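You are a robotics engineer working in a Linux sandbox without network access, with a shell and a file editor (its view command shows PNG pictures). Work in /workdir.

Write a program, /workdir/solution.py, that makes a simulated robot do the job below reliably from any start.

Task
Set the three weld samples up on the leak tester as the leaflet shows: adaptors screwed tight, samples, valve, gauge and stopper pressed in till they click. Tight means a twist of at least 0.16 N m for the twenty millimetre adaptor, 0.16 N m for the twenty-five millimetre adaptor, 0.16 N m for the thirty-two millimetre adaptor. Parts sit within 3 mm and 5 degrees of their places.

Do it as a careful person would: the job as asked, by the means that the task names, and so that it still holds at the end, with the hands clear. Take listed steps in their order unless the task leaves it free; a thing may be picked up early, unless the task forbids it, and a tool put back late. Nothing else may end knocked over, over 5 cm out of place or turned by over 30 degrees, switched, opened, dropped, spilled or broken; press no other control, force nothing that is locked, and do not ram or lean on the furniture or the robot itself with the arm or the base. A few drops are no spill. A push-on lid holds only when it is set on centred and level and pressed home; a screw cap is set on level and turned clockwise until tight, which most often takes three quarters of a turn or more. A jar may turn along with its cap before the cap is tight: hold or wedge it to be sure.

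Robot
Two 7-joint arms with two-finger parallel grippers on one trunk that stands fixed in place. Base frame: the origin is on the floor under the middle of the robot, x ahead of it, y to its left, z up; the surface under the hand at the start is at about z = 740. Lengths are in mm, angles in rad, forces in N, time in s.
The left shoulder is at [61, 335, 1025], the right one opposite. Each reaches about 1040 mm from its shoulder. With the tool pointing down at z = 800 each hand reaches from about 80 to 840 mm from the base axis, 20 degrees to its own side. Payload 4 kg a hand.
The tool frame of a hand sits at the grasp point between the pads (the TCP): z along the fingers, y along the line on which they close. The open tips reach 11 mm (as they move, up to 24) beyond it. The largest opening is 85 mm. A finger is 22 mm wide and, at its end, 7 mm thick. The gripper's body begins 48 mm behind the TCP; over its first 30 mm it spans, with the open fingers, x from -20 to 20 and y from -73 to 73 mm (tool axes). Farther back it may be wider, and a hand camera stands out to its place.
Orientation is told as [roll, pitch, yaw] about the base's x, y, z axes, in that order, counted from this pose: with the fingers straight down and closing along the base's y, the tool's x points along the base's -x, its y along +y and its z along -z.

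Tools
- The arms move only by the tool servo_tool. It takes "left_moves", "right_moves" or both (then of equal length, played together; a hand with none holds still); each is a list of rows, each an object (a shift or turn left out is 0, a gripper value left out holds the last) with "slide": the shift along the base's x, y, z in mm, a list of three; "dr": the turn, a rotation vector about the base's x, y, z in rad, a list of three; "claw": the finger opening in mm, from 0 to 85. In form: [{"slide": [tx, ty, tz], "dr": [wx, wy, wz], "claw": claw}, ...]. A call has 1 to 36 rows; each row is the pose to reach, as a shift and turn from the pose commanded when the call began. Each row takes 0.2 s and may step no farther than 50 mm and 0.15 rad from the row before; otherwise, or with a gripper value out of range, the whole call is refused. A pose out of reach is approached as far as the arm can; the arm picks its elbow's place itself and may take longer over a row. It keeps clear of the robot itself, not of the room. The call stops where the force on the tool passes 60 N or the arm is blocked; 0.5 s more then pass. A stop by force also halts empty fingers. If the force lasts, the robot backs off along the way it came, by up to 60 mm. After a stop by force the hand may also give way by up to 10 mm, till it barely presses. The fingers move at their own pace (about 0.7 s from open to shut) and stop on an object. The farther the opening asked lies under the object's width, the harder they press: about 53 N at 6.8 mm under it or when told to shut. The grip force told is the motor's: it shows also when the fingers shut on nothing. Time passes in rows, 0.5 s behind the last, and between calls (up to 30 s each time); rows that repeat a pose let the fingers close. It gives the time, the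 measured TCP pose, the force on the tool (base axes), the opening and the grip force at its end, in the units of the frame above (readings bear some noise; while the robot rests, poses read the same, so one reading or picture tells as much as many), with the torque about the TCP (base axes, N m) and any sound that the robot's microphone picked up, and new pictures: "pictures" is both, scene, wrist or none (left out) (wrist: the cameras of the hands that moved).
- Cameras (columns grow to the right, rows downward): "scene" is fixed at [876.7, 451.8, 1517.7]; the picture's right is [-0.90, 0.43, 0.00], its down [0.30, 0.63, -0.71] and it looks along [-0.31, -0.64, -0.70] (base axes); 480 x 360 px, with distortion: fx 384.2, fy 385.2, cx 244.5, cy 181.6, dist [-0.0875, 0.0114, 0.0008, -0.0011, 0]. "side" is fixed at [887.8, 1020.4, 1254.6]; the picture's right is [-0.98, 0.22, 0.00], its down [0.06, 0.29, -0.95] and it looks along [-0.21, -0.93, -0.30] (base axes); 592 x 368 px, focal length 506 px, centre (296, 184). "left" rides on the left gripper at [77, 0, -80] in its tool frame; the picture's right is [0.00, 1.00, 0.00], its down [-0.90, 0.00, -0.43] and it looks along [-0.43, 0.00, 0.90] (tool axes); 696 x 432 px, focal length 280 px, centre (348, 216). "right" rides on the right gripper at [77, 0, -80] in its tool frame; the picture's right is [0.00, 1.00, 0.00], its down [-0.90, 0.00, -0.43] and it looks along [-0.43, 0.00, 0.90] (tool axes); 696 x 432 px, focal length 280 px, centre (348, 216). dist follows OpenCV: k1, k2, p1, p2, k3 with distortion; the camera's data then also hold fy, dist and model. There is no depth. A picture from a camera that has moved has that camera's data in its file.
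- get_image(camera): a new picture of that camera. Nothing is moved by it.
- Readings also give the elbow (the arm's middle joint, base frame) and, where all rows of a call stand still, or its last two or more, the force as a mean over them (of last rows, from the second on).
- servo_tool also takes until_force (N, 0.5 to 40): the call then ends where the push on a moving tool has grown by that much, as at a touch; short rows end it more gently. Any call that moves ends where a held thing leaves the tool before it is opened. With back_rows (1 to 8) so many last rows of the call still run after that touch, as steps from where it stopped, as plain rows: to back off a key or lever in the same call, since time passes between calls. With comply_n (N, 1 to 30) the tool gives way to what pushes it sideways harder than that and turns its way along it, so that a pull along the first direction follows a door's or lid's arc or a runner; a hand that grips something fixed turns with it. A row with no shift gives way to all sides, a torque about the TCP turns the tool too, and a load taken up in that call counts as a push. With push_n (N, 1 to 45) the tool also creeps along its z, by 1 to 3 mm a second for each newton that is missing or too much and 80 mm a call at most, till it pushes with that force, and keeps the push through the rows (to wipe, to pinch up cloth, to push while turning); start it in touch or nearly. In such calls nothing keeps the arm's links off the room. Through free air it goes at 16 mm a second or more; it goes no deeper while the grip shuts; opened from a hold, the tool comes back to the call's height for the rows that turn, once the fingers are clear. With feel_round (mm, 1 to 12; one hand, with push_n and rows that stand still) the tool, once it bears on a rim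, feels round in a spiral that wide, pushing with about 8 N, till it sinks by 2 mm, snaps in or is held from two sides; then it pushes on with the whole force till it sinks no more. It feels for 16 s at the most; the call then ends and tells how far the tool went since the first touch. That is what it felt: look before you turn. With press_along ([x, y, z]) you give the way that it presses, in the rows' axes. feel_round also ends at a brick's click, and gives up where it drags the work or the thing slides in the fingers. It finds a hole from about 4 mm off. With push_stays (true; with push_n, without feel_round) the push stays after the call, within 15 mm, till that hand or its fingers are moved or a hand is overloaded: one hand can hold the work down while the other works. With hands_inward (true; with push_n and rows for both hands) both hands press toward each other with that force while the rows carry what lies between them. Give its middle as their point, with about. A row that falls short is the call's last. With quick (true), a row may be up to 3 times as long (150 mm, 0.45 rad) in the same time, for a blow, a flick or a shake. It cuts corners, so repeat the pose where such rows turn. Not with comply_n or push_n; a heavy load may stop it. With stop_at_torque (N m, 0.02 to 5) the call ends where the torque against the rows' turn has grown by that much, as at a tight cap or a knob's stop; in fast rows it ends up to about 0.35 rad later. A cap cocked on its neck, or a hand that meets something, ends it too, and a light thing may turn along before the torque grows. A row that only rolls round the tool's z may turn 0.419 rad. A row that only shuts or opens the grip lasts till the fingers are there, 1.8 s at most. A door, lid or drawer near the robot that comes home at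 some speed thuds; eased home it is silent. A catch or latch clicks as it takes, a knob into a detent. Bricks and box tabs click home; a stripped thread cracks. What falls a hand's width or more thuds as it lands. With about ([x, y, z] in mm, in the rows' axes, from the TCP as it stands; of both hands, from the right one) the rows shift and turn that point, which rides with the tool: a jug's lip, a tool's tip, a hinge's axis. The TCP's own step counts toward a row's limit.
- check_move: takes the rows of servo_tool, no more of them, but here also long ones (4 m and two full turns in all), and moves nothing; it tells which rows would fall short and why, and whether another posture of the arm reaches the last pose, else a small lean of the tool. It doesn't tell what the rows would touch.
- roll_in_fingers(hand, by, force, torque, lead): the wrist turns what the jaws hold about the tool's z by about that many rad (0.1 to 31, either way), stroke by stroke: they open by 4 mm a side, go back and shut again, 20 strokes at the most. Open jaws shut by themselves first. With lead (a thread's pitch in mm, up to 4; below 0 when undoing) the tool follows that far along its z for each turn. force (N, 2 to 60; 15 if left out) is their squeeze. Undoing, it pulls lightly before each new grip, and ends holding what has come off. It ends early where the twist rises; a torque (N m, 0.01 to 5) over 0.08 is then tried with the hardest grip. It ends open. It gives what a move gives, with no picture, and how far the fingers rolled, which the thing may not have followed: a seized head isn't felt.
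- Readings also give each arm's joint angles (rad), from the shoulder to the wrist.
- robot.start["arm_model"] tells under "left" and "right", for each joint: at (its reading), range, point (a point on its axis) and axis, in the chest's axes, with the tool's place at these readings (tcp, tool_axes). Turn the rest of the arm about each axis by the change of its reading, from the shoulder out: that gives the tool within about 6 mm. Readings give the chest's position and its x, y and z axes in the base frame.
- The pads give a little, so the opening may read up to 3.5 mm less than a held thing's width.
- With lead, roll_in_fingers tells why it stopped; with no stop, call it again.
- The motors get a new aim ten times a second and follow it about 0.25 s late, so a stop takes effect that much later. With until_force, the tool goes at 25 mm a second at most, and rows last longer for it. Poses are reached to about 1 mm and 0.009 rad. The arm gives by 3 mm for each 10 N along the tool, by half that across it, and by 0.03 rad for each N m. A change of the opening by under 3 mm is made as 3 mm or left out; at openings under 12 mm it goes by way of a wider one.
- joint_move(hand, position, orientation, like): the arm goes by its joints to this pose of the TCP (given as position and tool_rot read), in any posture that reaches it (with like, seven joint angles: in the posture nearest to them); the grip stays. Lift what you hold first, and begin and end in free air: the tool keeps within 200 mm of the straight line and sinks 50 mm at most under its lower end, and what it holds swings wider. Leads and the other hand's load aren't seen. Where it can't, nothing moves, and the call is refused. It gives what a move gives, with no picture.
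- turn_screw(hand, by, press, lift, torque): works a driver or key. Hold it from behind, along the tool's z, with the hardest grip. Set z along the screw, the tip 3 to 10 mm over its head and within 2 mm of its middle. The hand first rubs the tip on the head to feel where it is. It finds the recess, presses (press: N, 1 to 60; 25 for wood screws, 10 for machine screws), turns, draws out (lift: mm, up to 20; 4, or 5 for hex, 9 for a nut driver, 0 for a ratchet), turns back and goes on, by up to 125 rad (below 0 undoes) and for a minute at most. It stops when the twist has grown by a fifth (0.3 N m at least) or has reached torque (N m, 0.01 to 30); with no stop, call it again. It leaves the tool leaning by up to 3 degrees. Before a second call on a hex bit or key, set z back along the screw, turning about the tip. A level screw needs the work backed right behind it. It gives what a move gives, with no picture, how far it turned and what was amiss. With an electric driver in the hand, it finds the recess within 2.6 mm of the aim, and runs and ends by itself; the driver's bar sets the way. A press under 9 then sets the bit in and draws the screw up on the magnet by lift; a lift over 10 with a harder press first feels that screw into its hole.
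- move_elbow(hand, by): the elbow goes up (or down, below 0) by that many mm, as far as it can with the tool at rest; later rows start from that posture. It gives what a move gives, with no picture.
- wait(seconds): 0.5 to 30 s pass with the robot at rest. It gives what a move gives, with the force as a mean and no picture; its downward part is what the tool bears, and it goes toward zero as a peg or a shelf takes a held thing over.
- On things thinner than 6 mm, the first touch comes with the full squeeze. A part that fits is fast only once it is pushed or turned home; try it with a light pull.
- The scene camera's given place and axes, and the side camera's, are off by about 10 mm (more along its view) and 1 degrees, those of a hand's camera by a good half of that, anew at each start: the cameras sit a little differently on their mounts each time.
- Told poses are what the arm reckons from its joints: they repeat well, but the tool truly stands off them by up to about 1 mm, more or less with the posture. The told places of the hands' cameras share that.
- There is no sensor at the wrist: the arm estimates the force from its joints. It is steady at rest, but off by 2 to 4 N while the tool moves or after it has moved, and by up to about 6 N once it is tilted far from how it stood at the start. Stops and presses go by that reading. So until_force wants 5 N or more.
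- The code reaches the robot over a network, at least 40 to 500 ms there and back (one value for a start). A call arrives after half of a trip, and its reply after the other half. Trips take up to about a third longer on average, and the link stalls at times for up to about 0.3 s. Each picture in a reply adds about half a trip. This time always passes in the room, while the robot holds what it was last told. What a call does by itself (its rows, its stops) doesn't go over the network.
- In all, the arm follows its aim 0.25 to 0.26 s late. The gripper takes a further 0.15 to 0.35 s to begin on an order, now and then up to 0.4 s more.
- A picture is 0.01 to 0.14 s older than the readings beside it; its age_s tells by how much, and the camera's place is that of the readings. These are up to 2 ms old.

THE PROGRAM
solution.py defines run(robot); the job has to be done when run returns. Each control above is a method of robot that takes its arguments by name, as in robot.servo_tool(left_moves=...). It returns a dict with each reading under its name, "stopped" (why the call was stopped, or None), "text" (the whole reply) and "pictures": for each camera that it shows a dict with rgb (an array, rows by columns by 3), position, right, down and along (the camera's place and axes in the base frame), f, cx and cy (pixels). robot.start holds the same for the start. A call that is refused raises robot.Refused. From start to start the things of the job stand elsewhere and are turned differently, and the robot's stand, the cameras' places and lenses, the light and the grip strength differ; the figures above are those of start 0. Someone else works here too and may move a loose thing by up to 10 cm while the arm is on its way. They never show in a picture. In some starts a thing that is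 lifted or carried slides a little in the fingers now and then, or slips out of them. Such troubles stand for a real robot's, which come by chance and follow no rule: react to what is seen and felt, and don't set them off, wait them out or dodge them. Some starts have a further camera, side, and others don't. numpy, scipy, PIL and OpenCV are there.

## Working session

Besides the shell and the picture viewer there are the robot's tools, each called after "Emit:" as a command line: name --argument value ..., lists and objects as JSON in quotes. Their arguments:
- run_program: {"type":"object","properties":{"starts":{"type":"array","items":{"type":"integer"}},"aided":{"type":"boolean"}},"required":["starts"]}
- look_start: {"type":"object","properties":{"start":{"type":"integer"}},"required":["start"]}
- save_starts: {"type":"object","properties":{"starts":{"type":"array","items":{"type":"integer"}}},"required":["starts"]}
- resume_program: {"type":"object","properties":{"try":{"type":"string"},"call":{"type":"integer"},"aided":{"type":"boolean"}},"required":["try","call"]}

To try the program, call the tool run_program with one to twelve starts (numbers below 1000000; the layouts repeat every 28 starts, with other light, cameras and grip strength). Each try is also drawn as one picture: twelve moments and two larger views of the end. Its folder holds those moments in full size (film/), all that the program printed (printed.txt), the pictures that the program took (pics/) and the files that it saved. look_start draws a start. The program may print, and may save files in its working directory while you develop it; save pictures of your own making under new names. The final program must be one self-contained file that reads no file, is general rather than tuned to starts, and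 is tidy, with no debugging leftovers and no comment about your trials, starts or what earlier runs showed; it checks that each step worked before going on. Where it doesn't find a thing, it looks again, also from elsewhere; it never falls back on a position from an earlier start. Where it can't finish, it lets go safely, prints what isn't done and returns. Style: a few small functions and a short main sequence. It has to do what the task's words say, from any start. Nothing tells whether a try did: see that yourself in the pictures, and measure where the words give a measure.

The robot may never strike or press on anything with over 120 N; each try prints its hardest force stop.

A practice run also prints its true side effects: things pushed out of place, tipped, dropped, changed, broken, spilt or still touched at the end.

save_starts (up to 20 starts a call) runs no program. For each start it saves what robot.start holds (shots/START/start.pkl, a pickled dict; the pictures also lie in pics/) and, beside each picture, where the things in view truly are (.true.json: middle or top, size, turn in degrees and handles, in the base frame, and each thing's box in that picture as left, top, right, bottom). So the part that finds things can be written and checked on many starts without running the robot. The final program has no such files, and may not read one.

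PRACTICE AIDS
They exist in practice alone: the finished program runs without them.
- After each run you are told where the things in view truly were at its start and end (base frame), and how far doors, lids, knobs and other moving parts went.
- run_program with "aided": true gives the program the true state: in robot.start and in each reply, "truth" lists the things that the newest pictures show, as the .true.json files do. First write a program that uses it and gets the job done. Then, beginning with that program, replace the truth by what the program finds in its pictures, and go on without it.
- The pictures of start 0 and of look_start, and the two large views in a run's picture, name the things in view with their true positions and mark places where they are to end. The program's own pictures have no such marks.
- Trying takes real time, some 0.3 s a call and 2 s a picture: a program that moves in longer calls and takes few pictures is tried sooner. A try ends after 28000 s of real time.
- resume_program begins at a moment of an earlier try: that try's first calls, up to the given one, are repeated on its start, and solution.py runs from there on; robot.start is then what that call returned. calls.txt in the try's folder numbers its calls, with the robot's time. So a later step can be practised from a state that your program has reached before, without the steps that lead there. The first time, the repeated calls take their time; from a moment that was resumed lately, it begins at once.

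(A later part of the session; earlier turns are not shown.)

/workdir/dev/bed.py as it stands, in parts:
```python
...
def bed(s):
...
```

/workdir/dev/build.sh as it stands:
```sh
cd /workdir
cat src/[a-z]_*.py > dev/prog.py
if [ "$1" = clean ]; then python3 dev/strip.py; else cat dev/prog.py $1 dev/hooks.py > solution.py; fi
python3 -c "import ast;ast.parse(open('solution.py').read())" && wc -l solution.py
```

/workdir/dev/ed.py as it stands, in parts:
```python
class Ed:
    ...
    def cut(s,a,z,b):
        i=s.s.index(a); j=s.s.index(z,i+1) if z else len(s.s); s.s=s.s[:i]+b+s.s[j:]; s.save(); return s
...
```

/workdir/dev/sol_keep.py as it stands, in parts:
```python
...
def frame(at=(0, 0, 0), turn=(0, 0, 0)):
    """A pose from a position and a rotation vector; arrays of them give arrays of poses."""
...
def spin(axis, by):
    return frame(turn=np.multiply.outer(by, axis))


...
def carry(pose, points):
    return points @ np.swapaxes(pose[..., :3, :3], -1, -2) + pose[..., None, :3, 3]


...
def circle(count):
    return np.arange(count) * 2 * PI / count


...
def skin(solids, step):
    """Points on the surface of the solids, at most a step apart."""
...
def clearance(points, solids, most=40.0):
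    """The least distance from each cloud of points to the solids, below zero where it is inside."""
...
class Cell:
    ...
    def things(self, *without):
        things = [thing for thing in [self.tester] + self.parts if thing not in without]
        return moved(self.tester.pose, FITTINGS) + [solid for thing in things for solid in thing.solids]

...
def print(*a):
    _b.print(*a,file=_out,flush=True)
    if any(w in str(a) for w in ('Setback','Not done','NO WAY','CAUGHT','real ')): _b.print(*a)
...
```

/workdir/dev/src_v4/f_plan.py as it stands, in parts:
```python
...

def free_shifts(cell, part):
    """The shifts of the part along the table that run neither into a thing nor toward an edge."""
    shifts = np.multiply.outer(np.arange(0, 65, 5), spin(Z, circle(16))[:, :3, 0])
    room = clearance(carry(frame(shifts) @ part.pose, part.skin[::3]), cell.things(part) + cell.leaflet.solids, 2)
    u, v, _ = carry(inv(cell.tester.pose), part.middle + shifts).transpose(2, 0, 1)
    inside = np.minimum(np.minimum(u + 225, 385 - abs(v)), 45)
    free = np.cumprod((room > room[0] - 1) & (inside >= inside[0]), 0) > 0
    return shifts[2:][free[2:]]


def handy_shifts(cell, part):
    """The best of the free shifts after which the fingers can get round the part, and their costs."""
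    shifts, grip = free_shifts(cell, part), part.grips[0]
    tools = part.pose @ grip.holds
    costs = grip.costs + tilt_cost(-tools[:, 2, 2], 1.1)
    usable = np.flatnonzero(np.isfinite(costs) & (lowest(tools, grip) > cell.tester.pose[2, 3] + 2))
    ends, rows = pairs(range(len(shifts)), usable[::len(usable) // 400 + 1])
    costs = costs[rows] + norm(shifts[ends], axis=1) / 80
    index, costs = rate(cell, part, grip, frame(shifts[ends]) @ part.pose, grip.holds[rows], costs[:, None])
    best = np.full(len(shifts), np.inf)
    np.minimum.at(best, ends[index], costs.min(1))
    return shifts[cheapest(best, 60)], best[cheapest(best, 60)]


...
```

```bash
cd /workdir/dev; cat > e2.py <<'E'
from ed import Ed
f=Ed('f_plan.py')
f.cut('def free_shifts(cell, part):','def handy_shifts','''def free_shifts(cell, part):
    """The shifts of the part along the table that run into nothing, nor near an edge or the leaflet."""
    shifts = np.multiply.outer(np.arange(0, 65, 5), spin(Z, circle(16))[:, :3, 0])
    points = carry(frame(shifts) @ part.pose, part.skin[::3])
    u, v, _ = carry(inv(cell.tester.pose), part.middle + shifts).transpose(2, 0, 1)
    rooms = np.array([clearance(points, cell.things(part), 2), clearance(points, cell.leaflet.solids, 20),
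                      np.minimum(np.minimum(u + 225, 385 - abs(v)), 45)])
    free = np.cumprod((rooms > rooms[:, :1] - 1).all(0), 0) > 0
    return shifts[2:][free[2:]]


''')
E
python3 e2.py; sh build.sh; cat all.sh; cat t18.py; cat bed.py; time sh all.sh t18.py
```

```text
1503 solution.py
cd /workdir/dev; export OMP_NUM_THREADS=1 OPENBLAS_NUM_THREADS=1
python3 $1 0 2 > o0.txt 2>&1 & python3 $1 1 2 > o1.txt 2>&1; wait; sort -n o0.txt o1.txt
from bed import *
import warnings; warnings.simplefilter("ignore")
P.print=lambda *a:None
for s in ([int(x) for x in sys.argv[1].split(',') if x] if ',' in sys.argv[1] else range(28)[int(sys.argv[1])::2]):
    cell=bed(s); out=f'{s:2d}'; t=time.time()
    def survey(arm): arm.calibrated=True
    cell.survey=survey; ww=cell.work_with
    def work_with(arm):
        global out
        if arm is cell.arm: return
        try: ww(arm)
        except Setback:
            out+=f' NOPARK{cell.arm.angles}'; sg=np.sign(cell.arm.shoulder[1]); cell.setarm(cell.arm,frame([270,1.3*cell.arm.shoulder[1],1090],PI*Y),np.array([-.18*sg,-.19,.22*sg,1.88,0,1.45,1.5])); cell.parked=cell.arm; cell.arm=arm
        out+=' |'
    cell.work_with=work_with
    def fit_part(cell,m):
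        global out; out+=' '+desc(cell,m); act(cell,m); m.part.done=isinstance(m.part,Adaptor); m.part.ready=not isinstance(m.part,Gauge) or m.goal[:3,0]@cell.tester.pose[:3,0]<-0.99
    def clear_part(cell,m):
        global out; out+=' CLR-'+desc(cell,m); act(cell,m)
    def drag_part(cell,m):
        global out; p=m.part; way=place_of(m.goal)-place_of(p.pose); home=p.pose
        out+=' DRAG-'+desc(cell,m)+str((way@cell.tester.pose[:3,:2]).round().astype(int)); act(cell,m)
        ac=unit(np.cross(home[:3,2],Z))*(abs(home[2,2])<.7 and not isinstance(p,Gauge)); p.pose=frame(0.85*(way-ac*(way@ac)/2))@home
    def press_part(cell,m):
        global out; out+=" P%s%.0f"%(m.arm.side[0],np.degrees(np.arccos(min(1,-(m.goal@m.hold)[2,2])))); act(cell,m); m.part.done=True
    P.fit_part,P.clear_part,P.drag_part,P.press_part=fit_part,clear_part,drag_part,press_part
    for step in cell.steps:
        try:
            if step is cell.steps[1]: make_room(cell); out+=' ;'
            do_step(cell,step)
        except Setback as e:
            todo=[p for p in step if not p.done]; out+=' STUCK:'+','.join(cell.key[p] for p in todo)
            pickle.dump(([p.pose for p in cell.parts],cell.link.reading,cell.arm.side),open(f'cells/stuck{s}.pkl','wb'))
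            for p in todo: p.pose=p.seat; p.done=True
    print(out,f'{(time.time()-t):.0f}s',flush=True)
from data import *
class Mock(Fake):
    def __init__(s,start): s.start=start
def bed(s):
    tp,lp,pp,side,start,last=pickle.load(open(f'/workdir/dev/cells/{s}.pkl','rb'))
    old=P.guess_bench,P.View; P.guess_bench=lambda v:tp; P.View=lambda *a:None
    start=dict(start,pictures={k:None for k in('scene','left','right')}); cell=Cell(Mock(start)); P.guess_bench,P.View=old
    cell.link.reading=dict(last); cell.leaflet.pose=lp
    for p,q in zip(cell.parts,pp): p.pose=q
    if s not in (3,21): cell.parts[7].pose=cell.parts[7].pose@spin(Z,PI)
    cell.by=dict(zip(KEYS,cell.parts)); cell.key={p:k for k,p in cell.by.items()}
    cell.arm=[a for a in cell.arms if a.side==side][0]; cell.arm.calibrated=True; cell.parked=cell.other(cell.arm)
    def setarm(arm,pose,angles):
        r=cell.link.reading; r[arm.side+'_position']=place_of(pose); r[arm.side+'_joint angles']=angles
        r[arm.side+'_tool_rot']=Rotation.from_matrix((pose@spin(Y,PI))[:3,:3]).as_euler('xyz')
    for arm in cell.arms:
        def run(path,claw=None,arm=arm):
            tr=arm.follow(arm.angles,np.r_[[arm.pose],path],[]); assert len(tr)==len(path)+1,'follow'
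            setarm(arm,path[-1],tr[-1])
        def raise_elbow(arm=arm):
            a=arm.angles
            if abs(a[2])<=0.8: return
            for _ in range(60):
                tool,pts,ax=arm.forward(a); J=np.c_[np.cross(ax,place_of(tool)-pts)/1000,ax]
                n=np.linalg.svd(J.T)[2][-1]; up=sum(n[i]*np.cross(ax[i],pts[3]-pts[i])[2] for i in range(3))
                if abs(up)<8: break
                b=a+0.05*n*np.sign(up)
                if (b<arm.model['range'][:,0]+.05).any() or (b>arm.model['range'][:,1]-.05).any(): break
                a=b
            setarm(arm,arm.pose,a)
        arm.run=run; arm.raise_elbow=raise_elbow
    cell.setarm=setarm
    return cell
def act(cell,m):
    arm,part=m.arm,m.part; pick,place=part.pose@m.hold,m.goal@m.hold
    w=arm.route(arm.pose,arm.angles,shift(Z,HOVER)@pick,cell.obstacles(),m.grip.hand)
    w=arm.route(pick,w[1],place,cell.obstacles(part),laden(m))
    up=shift(Z,60)@place; tr=arm.follow(w[1],[up,up],[]); cell.setarm(arm,*((up,tr[-1]) if tr else (place,w[1]))); part.pose=m.goal; cell.link.reading[arm.side+'_finger_gap']=m.grip.opening; cell.withdraw(arm)
def desc(cell,m):
    a,b=m.part.pose@m.hold,m.goal@m.hold
    return f"{cell.key[m.part]}{m.arm.side[0].upper()}{m.part.grips.index(m.grip) if m.grip in m.part.grips else ''}:{m.cost:.1f}({np.degrees(np.arccos(min(1,-a[2,2]))):.0f},{np.degrees(np.arccos(min(1,-b[2,2]))):.0f})"
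 0 a25R0:0.2(0,0) a20R0:0.3(0,0) DRAG-a32R:5.6(60,60)[-51 -21] | CLR-a32L0:3.1(50,50) a32L0:0.6(16,16) | CLR-gauR0:2.3(9,9) ; | s25L0:1.0(11,75) | Pr0 s32R0:0.7(35,50) Pr0 s20R0:3.1(18,75) Pr9 gauR0:1.8(36,60) Pr0 | valL1:2.0(29,60) | Pr9 stoR1:1.1(16,16) Pr0 6s
 1 a25R0:0.1(0,0) a32R0:0.1(0,0) a20R0:0.7(16,16) DRAG-gauR:2.2(0,0)[30  0] CLR-gauR0:3.2(21,21) CLR-valR0:3.3(15,15) ; | s25L0:1.0(26,60) Pl17 | s32R0:1.2(10,75) Pr0 s20R0:1.1(25,60) Pr9 gauR0:1.8(21,75) Pr0 valR1:2.3(14,75) Pr17 stoR1:0.8(0,0) Pr0 6s
 2 a25R0:0.3(8,8) a32R0:0.7(16,16) a20R0:0.3(0,0) DRAG-valR:2.0(9,9)[14 23] | CLR-valL0:2.8(15,15) ; s25L0:1.4(11,75) Pl9 s32L0:1.2(18,75) Pl17 s20L0:1.5(5,90) Pl0 | | gauL0:2.9(6,90) Pl9 valL1:2.1(1,90) Pl0 | stoR1:1.3(16,16) Pr0 7s
 3 a25L0:0.8(16,16) a32L0:0.1(0,0) a20L0:0.1(0,0) DRAG-s32L:0.8(9,9)[-39  19] DRAG-s20L:2.1(26,26)[-27   4] CLR-gauL2:2.7(24,24) ; s25L0:1.5(11,75) Pl0 s32L0:1.1(25,60) Pl0 s20L0:2.4(18,75) Pl9 gauL0:3.4(36,60) gauL1:0.4(16,16) Pl9 | valR1:2.5(14,75) | Pl9 stoL1:0.8(0,0) Pl0 7s
 4 a25R0:0.5(0,0) a32R0:0.5(16,16) a20R0:0.3(8,8) DRAG-s25R:1.1(17,17)[16 22] DRAG-gauR:1.7(0,0)[50  0] CLR-gauR0:2.1(9,9) DRAG-valR:0.8(0,0)[-2 30] ; | s25L0:1.1(26,60) Pl9 s32L0:1.2(35,50) Pl17 s20L0:2.5(18,75) Pl0 | gauR0:2.0(36,60) Pr9 valR1:2.6(15,90) Pr9 stoR1:0.8(0,0) Pr0 6s
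 5 a25L0:0.1(0,0) a32L0:0.1(0,0) a20L0:0.2(0,0) DRAG-s32L:3.7(52,52)[-30  21] DRAG-s32L:2.9(43,43)[-30  21] DRAG-gauL:1.7(0,0)[-25  25] CLR-gauL0:3.1(24,24) CLR-valL0:2.4(14,14) ; s25L0:1.4(4,90) Pl0 s32L0:2.2(38,50) Pl0 s20L0:1.4(5,90) Pl9 gauL0:2.4(36,60) Pl9 valL1:1.7(29,60) Pl9 stoL1:1.1(16,16) Pl0 7s
 6 a25R0:0.3(0,0) a32R0:0.3(8,8) a20R0:0.1(0,0) ; s25R0:2.9(18,75) Pr0 s32R0:1.7(38,50) Pr0 | s20L0:3.0(16,90) Pl0 gauL0:2.7(36,60) Pl0 valL1:2.1(1,90) Pl0 stoL1:1.0(0,0) Pl0 5s
 7 a25R0:0.5(16,16) a32R0:0.1(0,0) a20R0:0.9(16,16) | CLR-s20L0:4.3(38,38) ; s25L0:1.6(4,90) Pl9 s32L0:1.2(18,75) Pl9 s20L0:1.1(25,60) Pl17 | gauR0:1.8(21,75) Pr17 valR1:2.8(1,90) | Pl17 stoL1:1.1(8,8) Pl9 6s
 8 a25L0:0.1(0,0) a32L0:0.1(0,0) a20L0:0.1(0,0) CLR-s32L0:1.7(10,10) ; s25L0:1.1(11,75) Pl0 s32L0:0.7(45,40) Pl0 s20L0:2.3(5,90) Pl9 gauL0:4.1(6,90) gauL1:0.4(16,16) Pl9 valL1:2.1(1,90) Pl9 stoL1:1.1(16,16) Pl0 5s
 9 a25L0:0.3(0,0) a32L0:0.3(0,0) a20L0:0.6(16,16) CLR-gauL2:2.4(21,21) CLR-valL0:4.7(31,31) ; s25L0:1.1(26,60) Pl0 s32L0:0.7(45,40) Pl0 s20L0:0.2(16,16) Pl0 gauL0:3.5(21,75) gauL1:0.3(0,0) Pl0 valL1:1.7(29,60) Pl0 stoL1:2.2(16,16) Pl0 5s
10 a25L0:0.2(0,0) a32L0:0.3(8,8) a20L0:0.1(0,0) ; s25L0:1.0(26,60) Pl0 s32L0:0.7(55,30) Pl0 s20L0:1.3(25,60) Pl0 | gauR0:3.6(36,60) gauR1:0.3(0,0) Pr0 | valL1:1.8(14,75) Pl0 stoL1:1.5(16,16) Pl0 5s
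11 a32L0:0.1(0,0) a20L0:0.2(0,0) CLR-a25L0:3.1(60,60) a25L0:0.1(0,0) DRAG-s20L:1.1(17,17)[30 -1] ; s25L0:0.9(46,40) Pl0 s20L0:2.5(16,90) Pl9 STUCK:s32 gauL0:3.0(36,60) Pl9 valL1:2.1(1,90) Pl9 stoL1:1.1(16,16) Pl0 5s
12 a25R0:0.3(0,0) a32R0:0.1(0,0) a20R0:0.5(16,16) DRAG-gauR:0.9(0,0)[ 14 -14] ; s25R0:0.9(46,40) Pr9 | s32L0:0.7(45,40) Pl17 s20L0:1.6(5,90) Pl17 | gauR0:2.3(6,90) Pr9 valR1:2.5(1,90) Pr17 stoR1:1.1(8,8) Pr0 6s
13 a25L0:0.1(0,0) a32L0:0.1(0,0) a20L0:0.3(8,8) CLR-gauL2:3.3(10,9) ; s25L0:1.5(18,75) Pl0 s32L0:1.2(25,60) Pl0 s20L0:2.2(18,75) Pl0 gauL0:3.8(6,90) Pl0 valL1:2.3(14,75) Pl0 | stoR1:0.8(0,0) Pr0 5s
14 a25L0:0.3(0,0) a32L0:0.4(8,8) a20L0:0.3(8,8) ; s25L0:1.9(46,40) Pl0 s32L0:1.5(18,75) Pl0 s20L0:2.6(18,75) Pl0 gauL0:5.1(6,90) gauL1:0.3(0,0) Pl9 stoL1:1.4(16,16) Pl0 CLR-valL0:3.7(46,46) valL1:2.5(29,60) Pl0 6s
15 a25R0:0.1(0,0) a32R0:0.3(8,8) a20R0:0.1(0,0) | CLR-s25L0:3.3(24,24) ; s25L0:1.0(26,60) Pl0 s32L0:2.2(38,50) Pl0 s20L0:1.4(5,90) Pl0 | gauR0:4.2(21,75) Pr0 | valL1:2.2(1,90) Pl0 stoL1:1.1(16,16) Pl0 8s
16 a25L0:0.2(0,0) a32L0:0.3(0,0) a20L0:0.2(0,0) CLR-gauL2:2.5(9,9) ; s25L0:1.7(18,75) Pl0 s32L0:1.7(25,60) Pl0 s20L0:1.1(10,75) Pl0 gauL0:3.6(36,60) gauL1:0.3(0,0) Pl0 valL1:1.8(39,50) Pl0 stoL1:0.8(0,0) Pl0 5s
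17 a25L0:0.1(0,0) a32L0:0.8(16,16) a20L0:0.3(8,8) DRAG-s32L:1.2(9,9)[36 -1] CLR-s32L1:2.3(5,5) | CLR-gauR2:5.3(24,24) CLR-valR1:3.4(14,14) ; | s25L0:2.2(16,90) Pl0 s32L0:0.7(45,40) Pl0 s20L0:1.2(14,75) Pl0 gauL0:3.4(36,60) gauL1:0.3(0,0) Pl0 valL1:1.8(29,60) Pl0 stoL1:0.8(0,0) Pl0 10s
18 a25L0:1.1(16,16) a32L0:0.1(0,0) a20L0:0.4(8,8) CLR-valL0:2.7(20,20) ; s25L0:2.1(16,90) Pl9 s32L0:0.8(25,60) Pl9 s20L0:2.9(18,75) Pl17 | gauR0:1.8(21,75) Pr17 valR1:2.3(14,75) | Pl17 | stoR1:1.6(16,16) Pr0 4s
19 a25L0:0.3(0,0) a32L0:0.2(0,0) a20L0:0.1(0,0) DRAG-s20L:0.9(0,0)[45 -3] DRAG-gauL:1.3(0,0)[-32  32] CLR-gauL0:1.6(9,9) CLR-valL0:2.2(1,1) ; s25L0:1.9(16,90) Pl0 s32L0:1.2(10,75) Pl0 s20L0:1.1(7,75) Pl0 gauL0:3.4(36,60) gauL1:0.3(0,0) Pl0 valL1:1.7(29,60) Pl0 stoL1:0.8(0,0) Pl0 9s
20 a25R0:0.3(0,0) a32R0:0.1(0,0) a20R0:0.7(16,16) | CLR-gauL2:3.7(24,24) ; | s25R0:2.0(26,60) Pr0 s32R0:1.1(18,75) Pr0 | s20L0:1.2(25,60) Pl0 gauL0:3.9(36,60) gauL1:0.3(0,0) Pl0 | valR1:2.1(49,40) Pr0 stoR1:1.1(16,16) Pr0 7s
21 a25L0:0.6(16,16) a32L0:0.3(0,0) a20L0:0.5(16,16) CLR-gauL2:2.8(21,21) CLR-valL0:2.4(1,1) ; s25L0:2.2(18,75) Pl0 s32L0:1.7(25,60) Pl0 s20L0:3.3(16,90) Pl0 gauL0:3.5(36,60) gauL1:0.3(0,0) Pl0 valL1:1.7(29,60) Pl0 stoL1:1.8(16,16) Pl0 7s
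22 a25R0:0.1(0,0) a32R0:0.1(0,0) a20R0:0.2(0,0) | CLR-s32L0:1.3(20,20) | CLR-gauR2:2.8(9,9) CLR-valR0:2.0(14,14) ; s25R0:1.3(11,75) Pr0 s32R0:1.0(10,75) Pr0 s20R0:2.0(35,50) Pr9 gauR0:1.8(36,60) Pr0 valR1:2.1(1,90) Pr9 stoR1:1.1(16,16) Pr0 10s
23 a25L0:0.4(8,8) a32L0:0.3(8,8) a20L0:0.1(0,0) DRAG-valL:0.9(0,0)[ -6 -37] ; s25L0:1.7(16,90) Pl0 s32L0:2.2(18,75) Pl0 s20L0:1.1(25,60) Pl9 | gauR0:3.1(6,90) Pr17 | valL1:2.1(14,75) Pl9 stoL1:0.8(0,0) Pl0 5s
24 a25L0:0.1(0,0) a32L0:0.5(16,16) a20L0:0.9(16,16) CLR-s20L1:3.9(35,35) CLR-gauL2:2.5(21,21) DRAG-valL:1.7(9,9)[ 35 -10] ; s25L0:1.0(26,60) Pl0 s32L0:1.8(25,60) Pl0 s20L0:1.1(55,30) Pl0 gauL0:3.5(36,60) gauL1:0.3(0,0) Pl0 valL1:3.0(15,90) Pl0 stoL1:0.8(0,0) Pl0 7s
25 a25L0:0.1(0,0) a32L0:0.9(16,16) a20L0:0.3(8,8) CLR-s32L0:2.1(20,20) ; s25L0:2.2(18,75) Pl0 s32L0:0.8(25,60) Pl0 s20L0:1.1(10,75) Pl9 gauL0:3.7(6,90) gauL1:0.3(8,8) Pl9 valL1:2.0(14,75) Pl9 | stoR1:1.5(8,8) Pr0 6s
26 a25L0:0.1(0,0) a32L0:0.1(0,0) a20L0:0.2(0,0) DRAG-s32L:2.0(34,34)[-33 -12] CLR-s32L0:3.0(29,29) CLR-valL0:1.7(1,1) ; s25L0:1.0(11,75) Pl0 s32L0:0.7(35,50) Pl0 s20L0:1.5(5,90) Pl9 | gauR0:2.1(21,75) Pr17 | valL1:1.7(29,60) Pl9 stoL1:0.9(0,0) Pl0 8s
27 a32L0:0.2(0,0) a20L0:0.6(16,16) DRAG-a25L:0.6(9,9)[ 8 18] a25L0:0.4(0,0) CLR-gauL2:2.6(6,6) ; s25L0:1.0(36,50) Pl0 s32L0:2.3(5,90) Pl0 s20L0:1.9(5,90) Pl0 gauL0:3.5(36,60) gauL1:0.3(0,0) Pl0 valL1:3.0(15,90) Pl0 stoL1:1.4(16,16) Pl0 6s
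real	1m36.078s
user	2m57.905s
sys	0m5.119s
```

```bash
cd /workdir/dev; grep -v "turn \|found\|seen" ../runs/020_start11/dev.txt | grep -A5 "drag_part\|clear_part" | cut -c1-150 | head -70; cat > t38.py <<'E'
from bed import *
for s in (11,17):
    cell=bed(s)
    for k,p in cell.by.items():
        L=inv(cell.tester.pose)@p.pose
        print(s,k,carry(L,np.outer([0,p.length],Z)).round().tolist(), clearance(carry(p.pose,p.skin),cell.leaflet.solids,60).round())
    print(inv(cell.tester.pose)@cell.leaflet.pose)
E
python3 t38.py
```

```text
205 clear_part 25 mm adaptor left 39 3.0 [60. 60.]
  again 0.54 0.8
  descend 215.3 [0.72 0.54 0.33] F [1.3 0.5 1. ] T 0.01 gap 46.8 0.1  
  in hand 0.44 0.46 [ 0.64  0.46 -0.29] 0.0
  in hand 0.41 0.45 [-2.3  -0.35  0.38] 1.9
  descend 224.9 [-0.03 -0.99  4.93] F [ 1.1  0.9 -1.1] T 0.01 gap 37.4 36.5 (left hand): the force on the too 
--
367 drag_part 32 mm sample left 0.0 2.1 [17. 17.]
  again 0.51 0.5
  descend 389.1 [-0.26 -0.76  0.55] F [ 0.4 -0.5  1.7] T 0.17 gap 0.0 39.8  
  dragged [ 37.37 -11.71   0.  ] 393.7 [-0.67  0.41 -5.45] F [-1.8  0.6  4.2] T -0.02 gap 0.0 36.4  
calibrated left 6 0.62
448 drag_part 32 mm sample left 0.0 1.4 [17. 17.]
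  again 0.46 1.8
  descend 474.4 [0.12 0.18 1.04] F [ 1.1 -1.5  0.3] T 0.0 gap 0.0 39.5  
  dragged [-14.87  13.22   0.  ] 477.6 [-1.18 -2.7  -3.26] F [ 0.8 -1.2  5.7] T 0.0 gap 0.0 39.9  
calibrated left 6 0.56
514 drag_part 32 mm sample left 0.0 1.8 [17. 17.]
  again 0.53 0.6
  descend 537.8 [0.29 0.29 0.56] F [ 1.2 -0.8  0.5] T 0.06 gap 0.0 39.8  
  dragged [ 20.39 -30.66   0.  ] 542.2 [  0.76  -0.36 -12.04] F [ 0.9 -0.8 -0.9] T -0.04 gap 0.0 40.0  
calibrated left 6 0.6
604 drag_part 32 mm sample left 0.0 1.9 [17. 17.]
  again 0.56 4.0
  descend 630.7 [-1.14 -0.07  0.27] F [ 0.4 -0.4 -0.9] T 0.09 gap 0.0 40.1  
  dragged [ 16.93 -31.96   0.  ] 635.1 [ 3.68 -3.7  -5.53] F [ 2.7 -0.1  3.8] T -0.01 gap 0.0 40.2  
calibrated left 6 0.59
670 clear_part 32 mm sample left 41 2.6 [18. 18.]
  again 0.5 1.1
  descend 694.9 [ 0.19 -0.24 -0.7 ] F [0.2 0.5 1.2] T 0.11 gap 49.1 0.0  
  in hand 0.35 0.42 [-0.95 -0.65  2.56] 2.9
  in hand 0.46 0.48 [ 0.11 -0.6  -0.82] -1.2
  descend 706.2 [-0.01  0.12  3.  ] F [-1.1  0.7  4.5] T -0.01 gap 41.3 49.4  
--
810 drag_part 20 mm sample left 0.0 1.1 [17. 17.]
  again 0.46 1.0
  descend 835.8 [-0.01 -0.54 -0.08] F [ 0.7 -0.7  0.2] T -0.04 gap 0.0 40.2  
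  dragged [ 26.57 -30.24   0.  ] 840.4 [ -0.99  -1.58 -18.38] F [ 0.4  1.1 -0.2] T -0.1 gap 0.0 40.2  
calibrated left 6 0.61
876 clear_part 20 mm sample left 20 1.9 [7. 5.]
  again 0.38 1.9
  descend 899.3 [-0.15 -0.53 -0.45] F [ 0.4 -0.5  0.2] T 0.02 gap 28.5 0.1  
  in hand 0.27 0.5 [-1.79 -0.59  3.28] 4.2
  in hand 0.38 0.52 [-1.77 -0.43  0.62] 0.3
  descend 909.0 [-0.3  -0.01  5.13] F [-0.3  1.1 -1.7] T 0.02 gap 19.5 39.3 (left hand): the force on the too 
11 s32 [[46.0, 105.0, 16.0], [53.0, 16.0, 23.0]] 32.0
11 s25 [[-131.0, 133.0, 12.0], [-224.0, 156.0, 19.0]] 60.0
11 s20 [[-38.0, 143.0, 17.0], [45.0, 147.0, 24.0]] 47.0
11 a32 [[-166.0, -16.0, -0.0], [-166.0, -16.0, 32.0]] 60.0
11 a25 [[165.0, 270.0, -0.0], [165.0, 270.0, 32.0]] 45.0
11 a20 [[-91.0, 46.0, -0.0], [-91.0, 46.0, 32.0]] 60.0
11 val [[-51.0, -276.0, 14.0], [-51.0, -334.0, 15.0]] 60.0
11 gau [[-107.0, -142.0, 20.0], [-94.0, -63.0, 11.0]] 60.0
11 sto [[126.0, -284.0, -0.0], [126.0, -284.0, 40.0]] 48.0
[[  1.    -0.04   0.   201.07]
 [  0.04   1.     0.    -1.79]
 [  0.     0.     1.     0.  ]
 [  0.     0.     0.     1.  ]]
17 s32 [[49.0, 7.0, 16.0], [56.0, 96.0, 23.0]] 40.0
17 s25 [[97.0, 372.0, 12.0], [150.0, 292.0, 19.0]] 43.0
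17 s20 [[-6.0, 130.0, 14.0], [-35.0, 209.0, 15.0]] 60.0
17 a32 [[-92.0, -148.0, -0.0], [-92.0, -148.0, 32.0]] 60.0
17 a25 [[-165.0, 327.0, -0.0], [-165.0, 327.0, 32.0]] 60.0
17 a20 [[-119.0, 54.0, -0.0], [-119.0, 54.0, 32.0]] 60.0
17 val [[-153.0, -262.0, 14.0], [-154.0, -320.0, 15.0]] 60.0
17 gau [[-87.0, -81.0, 20.0], [-39.0, -16.0, 11.0]] 60.0
17 sto [[-2.0, -327.0, -0.0], [-2.0, -327.0, 40.0]] 60.0
[[  1.    -0.07   0.   214.66]
 [  0.07   1.     0.    34.71]
 [  0.     0.     1.    -0.  ]
 [  0.     0.     0.     1.  ]]
```

View /workdir/runs/020_start11/film.png

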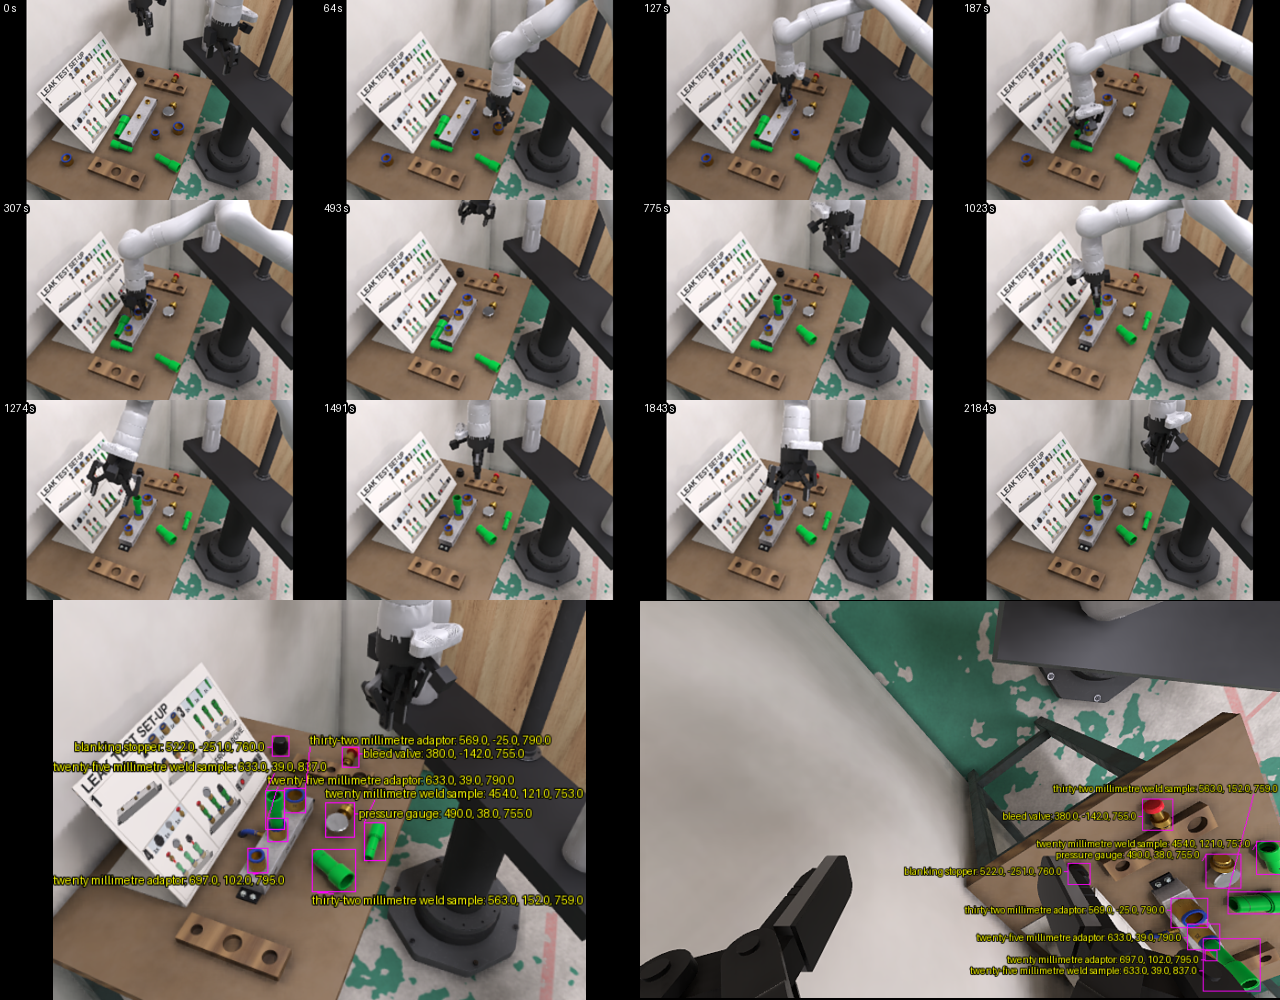

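```bash
cd /workdir/dev; sed -i 's/clearance(points, cell.leaflet.solids, 20)/clearance(points, cell.leaflet.solids, 6)/' ../src/f_plan.py; sh build.sh; python3 t18.py 11,17,5,3,26
```

```text
1503 solution.py
11 a32L0:0.1(0,0) a20L0:0.2(0,0) CLR-a25L0:3.1(60,60) a25L0:0.1(0,0) DRAG-s32L:1.9(17,17)[35  9] CLR-s32L1:3.3(25,25) DRAG-s20L:1.1(17,17)[40 -2] ; s25L0:0.9(46,40) Pl0 s32L0:0.7(45,40) Pl0 s20L0:2.2(16,90) Pl9 gauL0:3.0(36,60) Pl9 valL1:2.1(1,90) Pl9 stoL1:1.1(16,16) Pl0 6s
17 a25L0:0.1(0,0) a32L0:0.8(16,16) a20L0:0.3(8,8) DRAG-s32L:1.2(9,9)[36 -1] CLR-s32L1:2.3(5,5) | CLR-gauR2:5.3(24,24) CLR-valR1:3.4(14,14) ; | s25L0:2.2(16,90) Pl0 s32L0:0.7(45,40) Pl0 s20L0:1.2(14,75) Pl0 gauL0:3.4(36,60) gauL1:0.3(0,0) Pl0 valL1:1.8(29,60) Pl0 stoL1:0.8(0,0) Pl0 8s
 5 a25L0:0.1(0,0) a32L0:0.1(0,0) a20L0:0.2(0,0) DRAG-s32L:3.7(52,52)[-30  21] DRAG-s32L:2.9(43,43)[-30  21] DRAG-gauL:1.7(0,0)[-25  25] CLR-gauL0:3.1(24,24) CLR-valL0:2.4(14,14) ; s25L0:1.4(4,90) Pl0 s32L0:2.2(38,50) Pl0 s20L0:1.4(5,90) Pl9 gauL0:2.4(36,60) Pl9 valL1:1.7(29,60) Pl9 stoL1:1.1(16,16) Pl0 6s
 3 a25L0:0.8(16,16) a32L0:0.1(0,0) a20L0:0.1(0,0) DRAG-s32L:0.8(9,9)[-39  19] DRAG-s20L:2.1(26,26)[-27   4] CLR-gauL2:2.7(24,24) ; s25L0:1.5(11,75) Pl0 s32L0:1.1(25,60) Pl0 s20L0:2.4(18,75) Pl9 gauL0:3.4(36,60) gauL1:0.4(16,16) Pl9 | valR1:2.5(14,75) | Pl9 stoL1:0.8(0,0) Pl0 7s
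26 a25L0:0.1(0,0) a32L0:0.1(0,0) a20L0:0.2(0,0) DRAG-s32L:2.0(34,34)[-33 -12] CLR-s32L0:3.0(29,29) CLR-valL0:1.7(1,1) ; s25L0:1.0(11,75) Pl0 s32L0:0.7(35,50) Pl0 s20L0:1.5(5,90) Pl9 | gauR0:2.1(21,75) Pr17 | valL1:1.7(29,60) Pl9 stoL1:0.9(0,0) Pl0 6s
```

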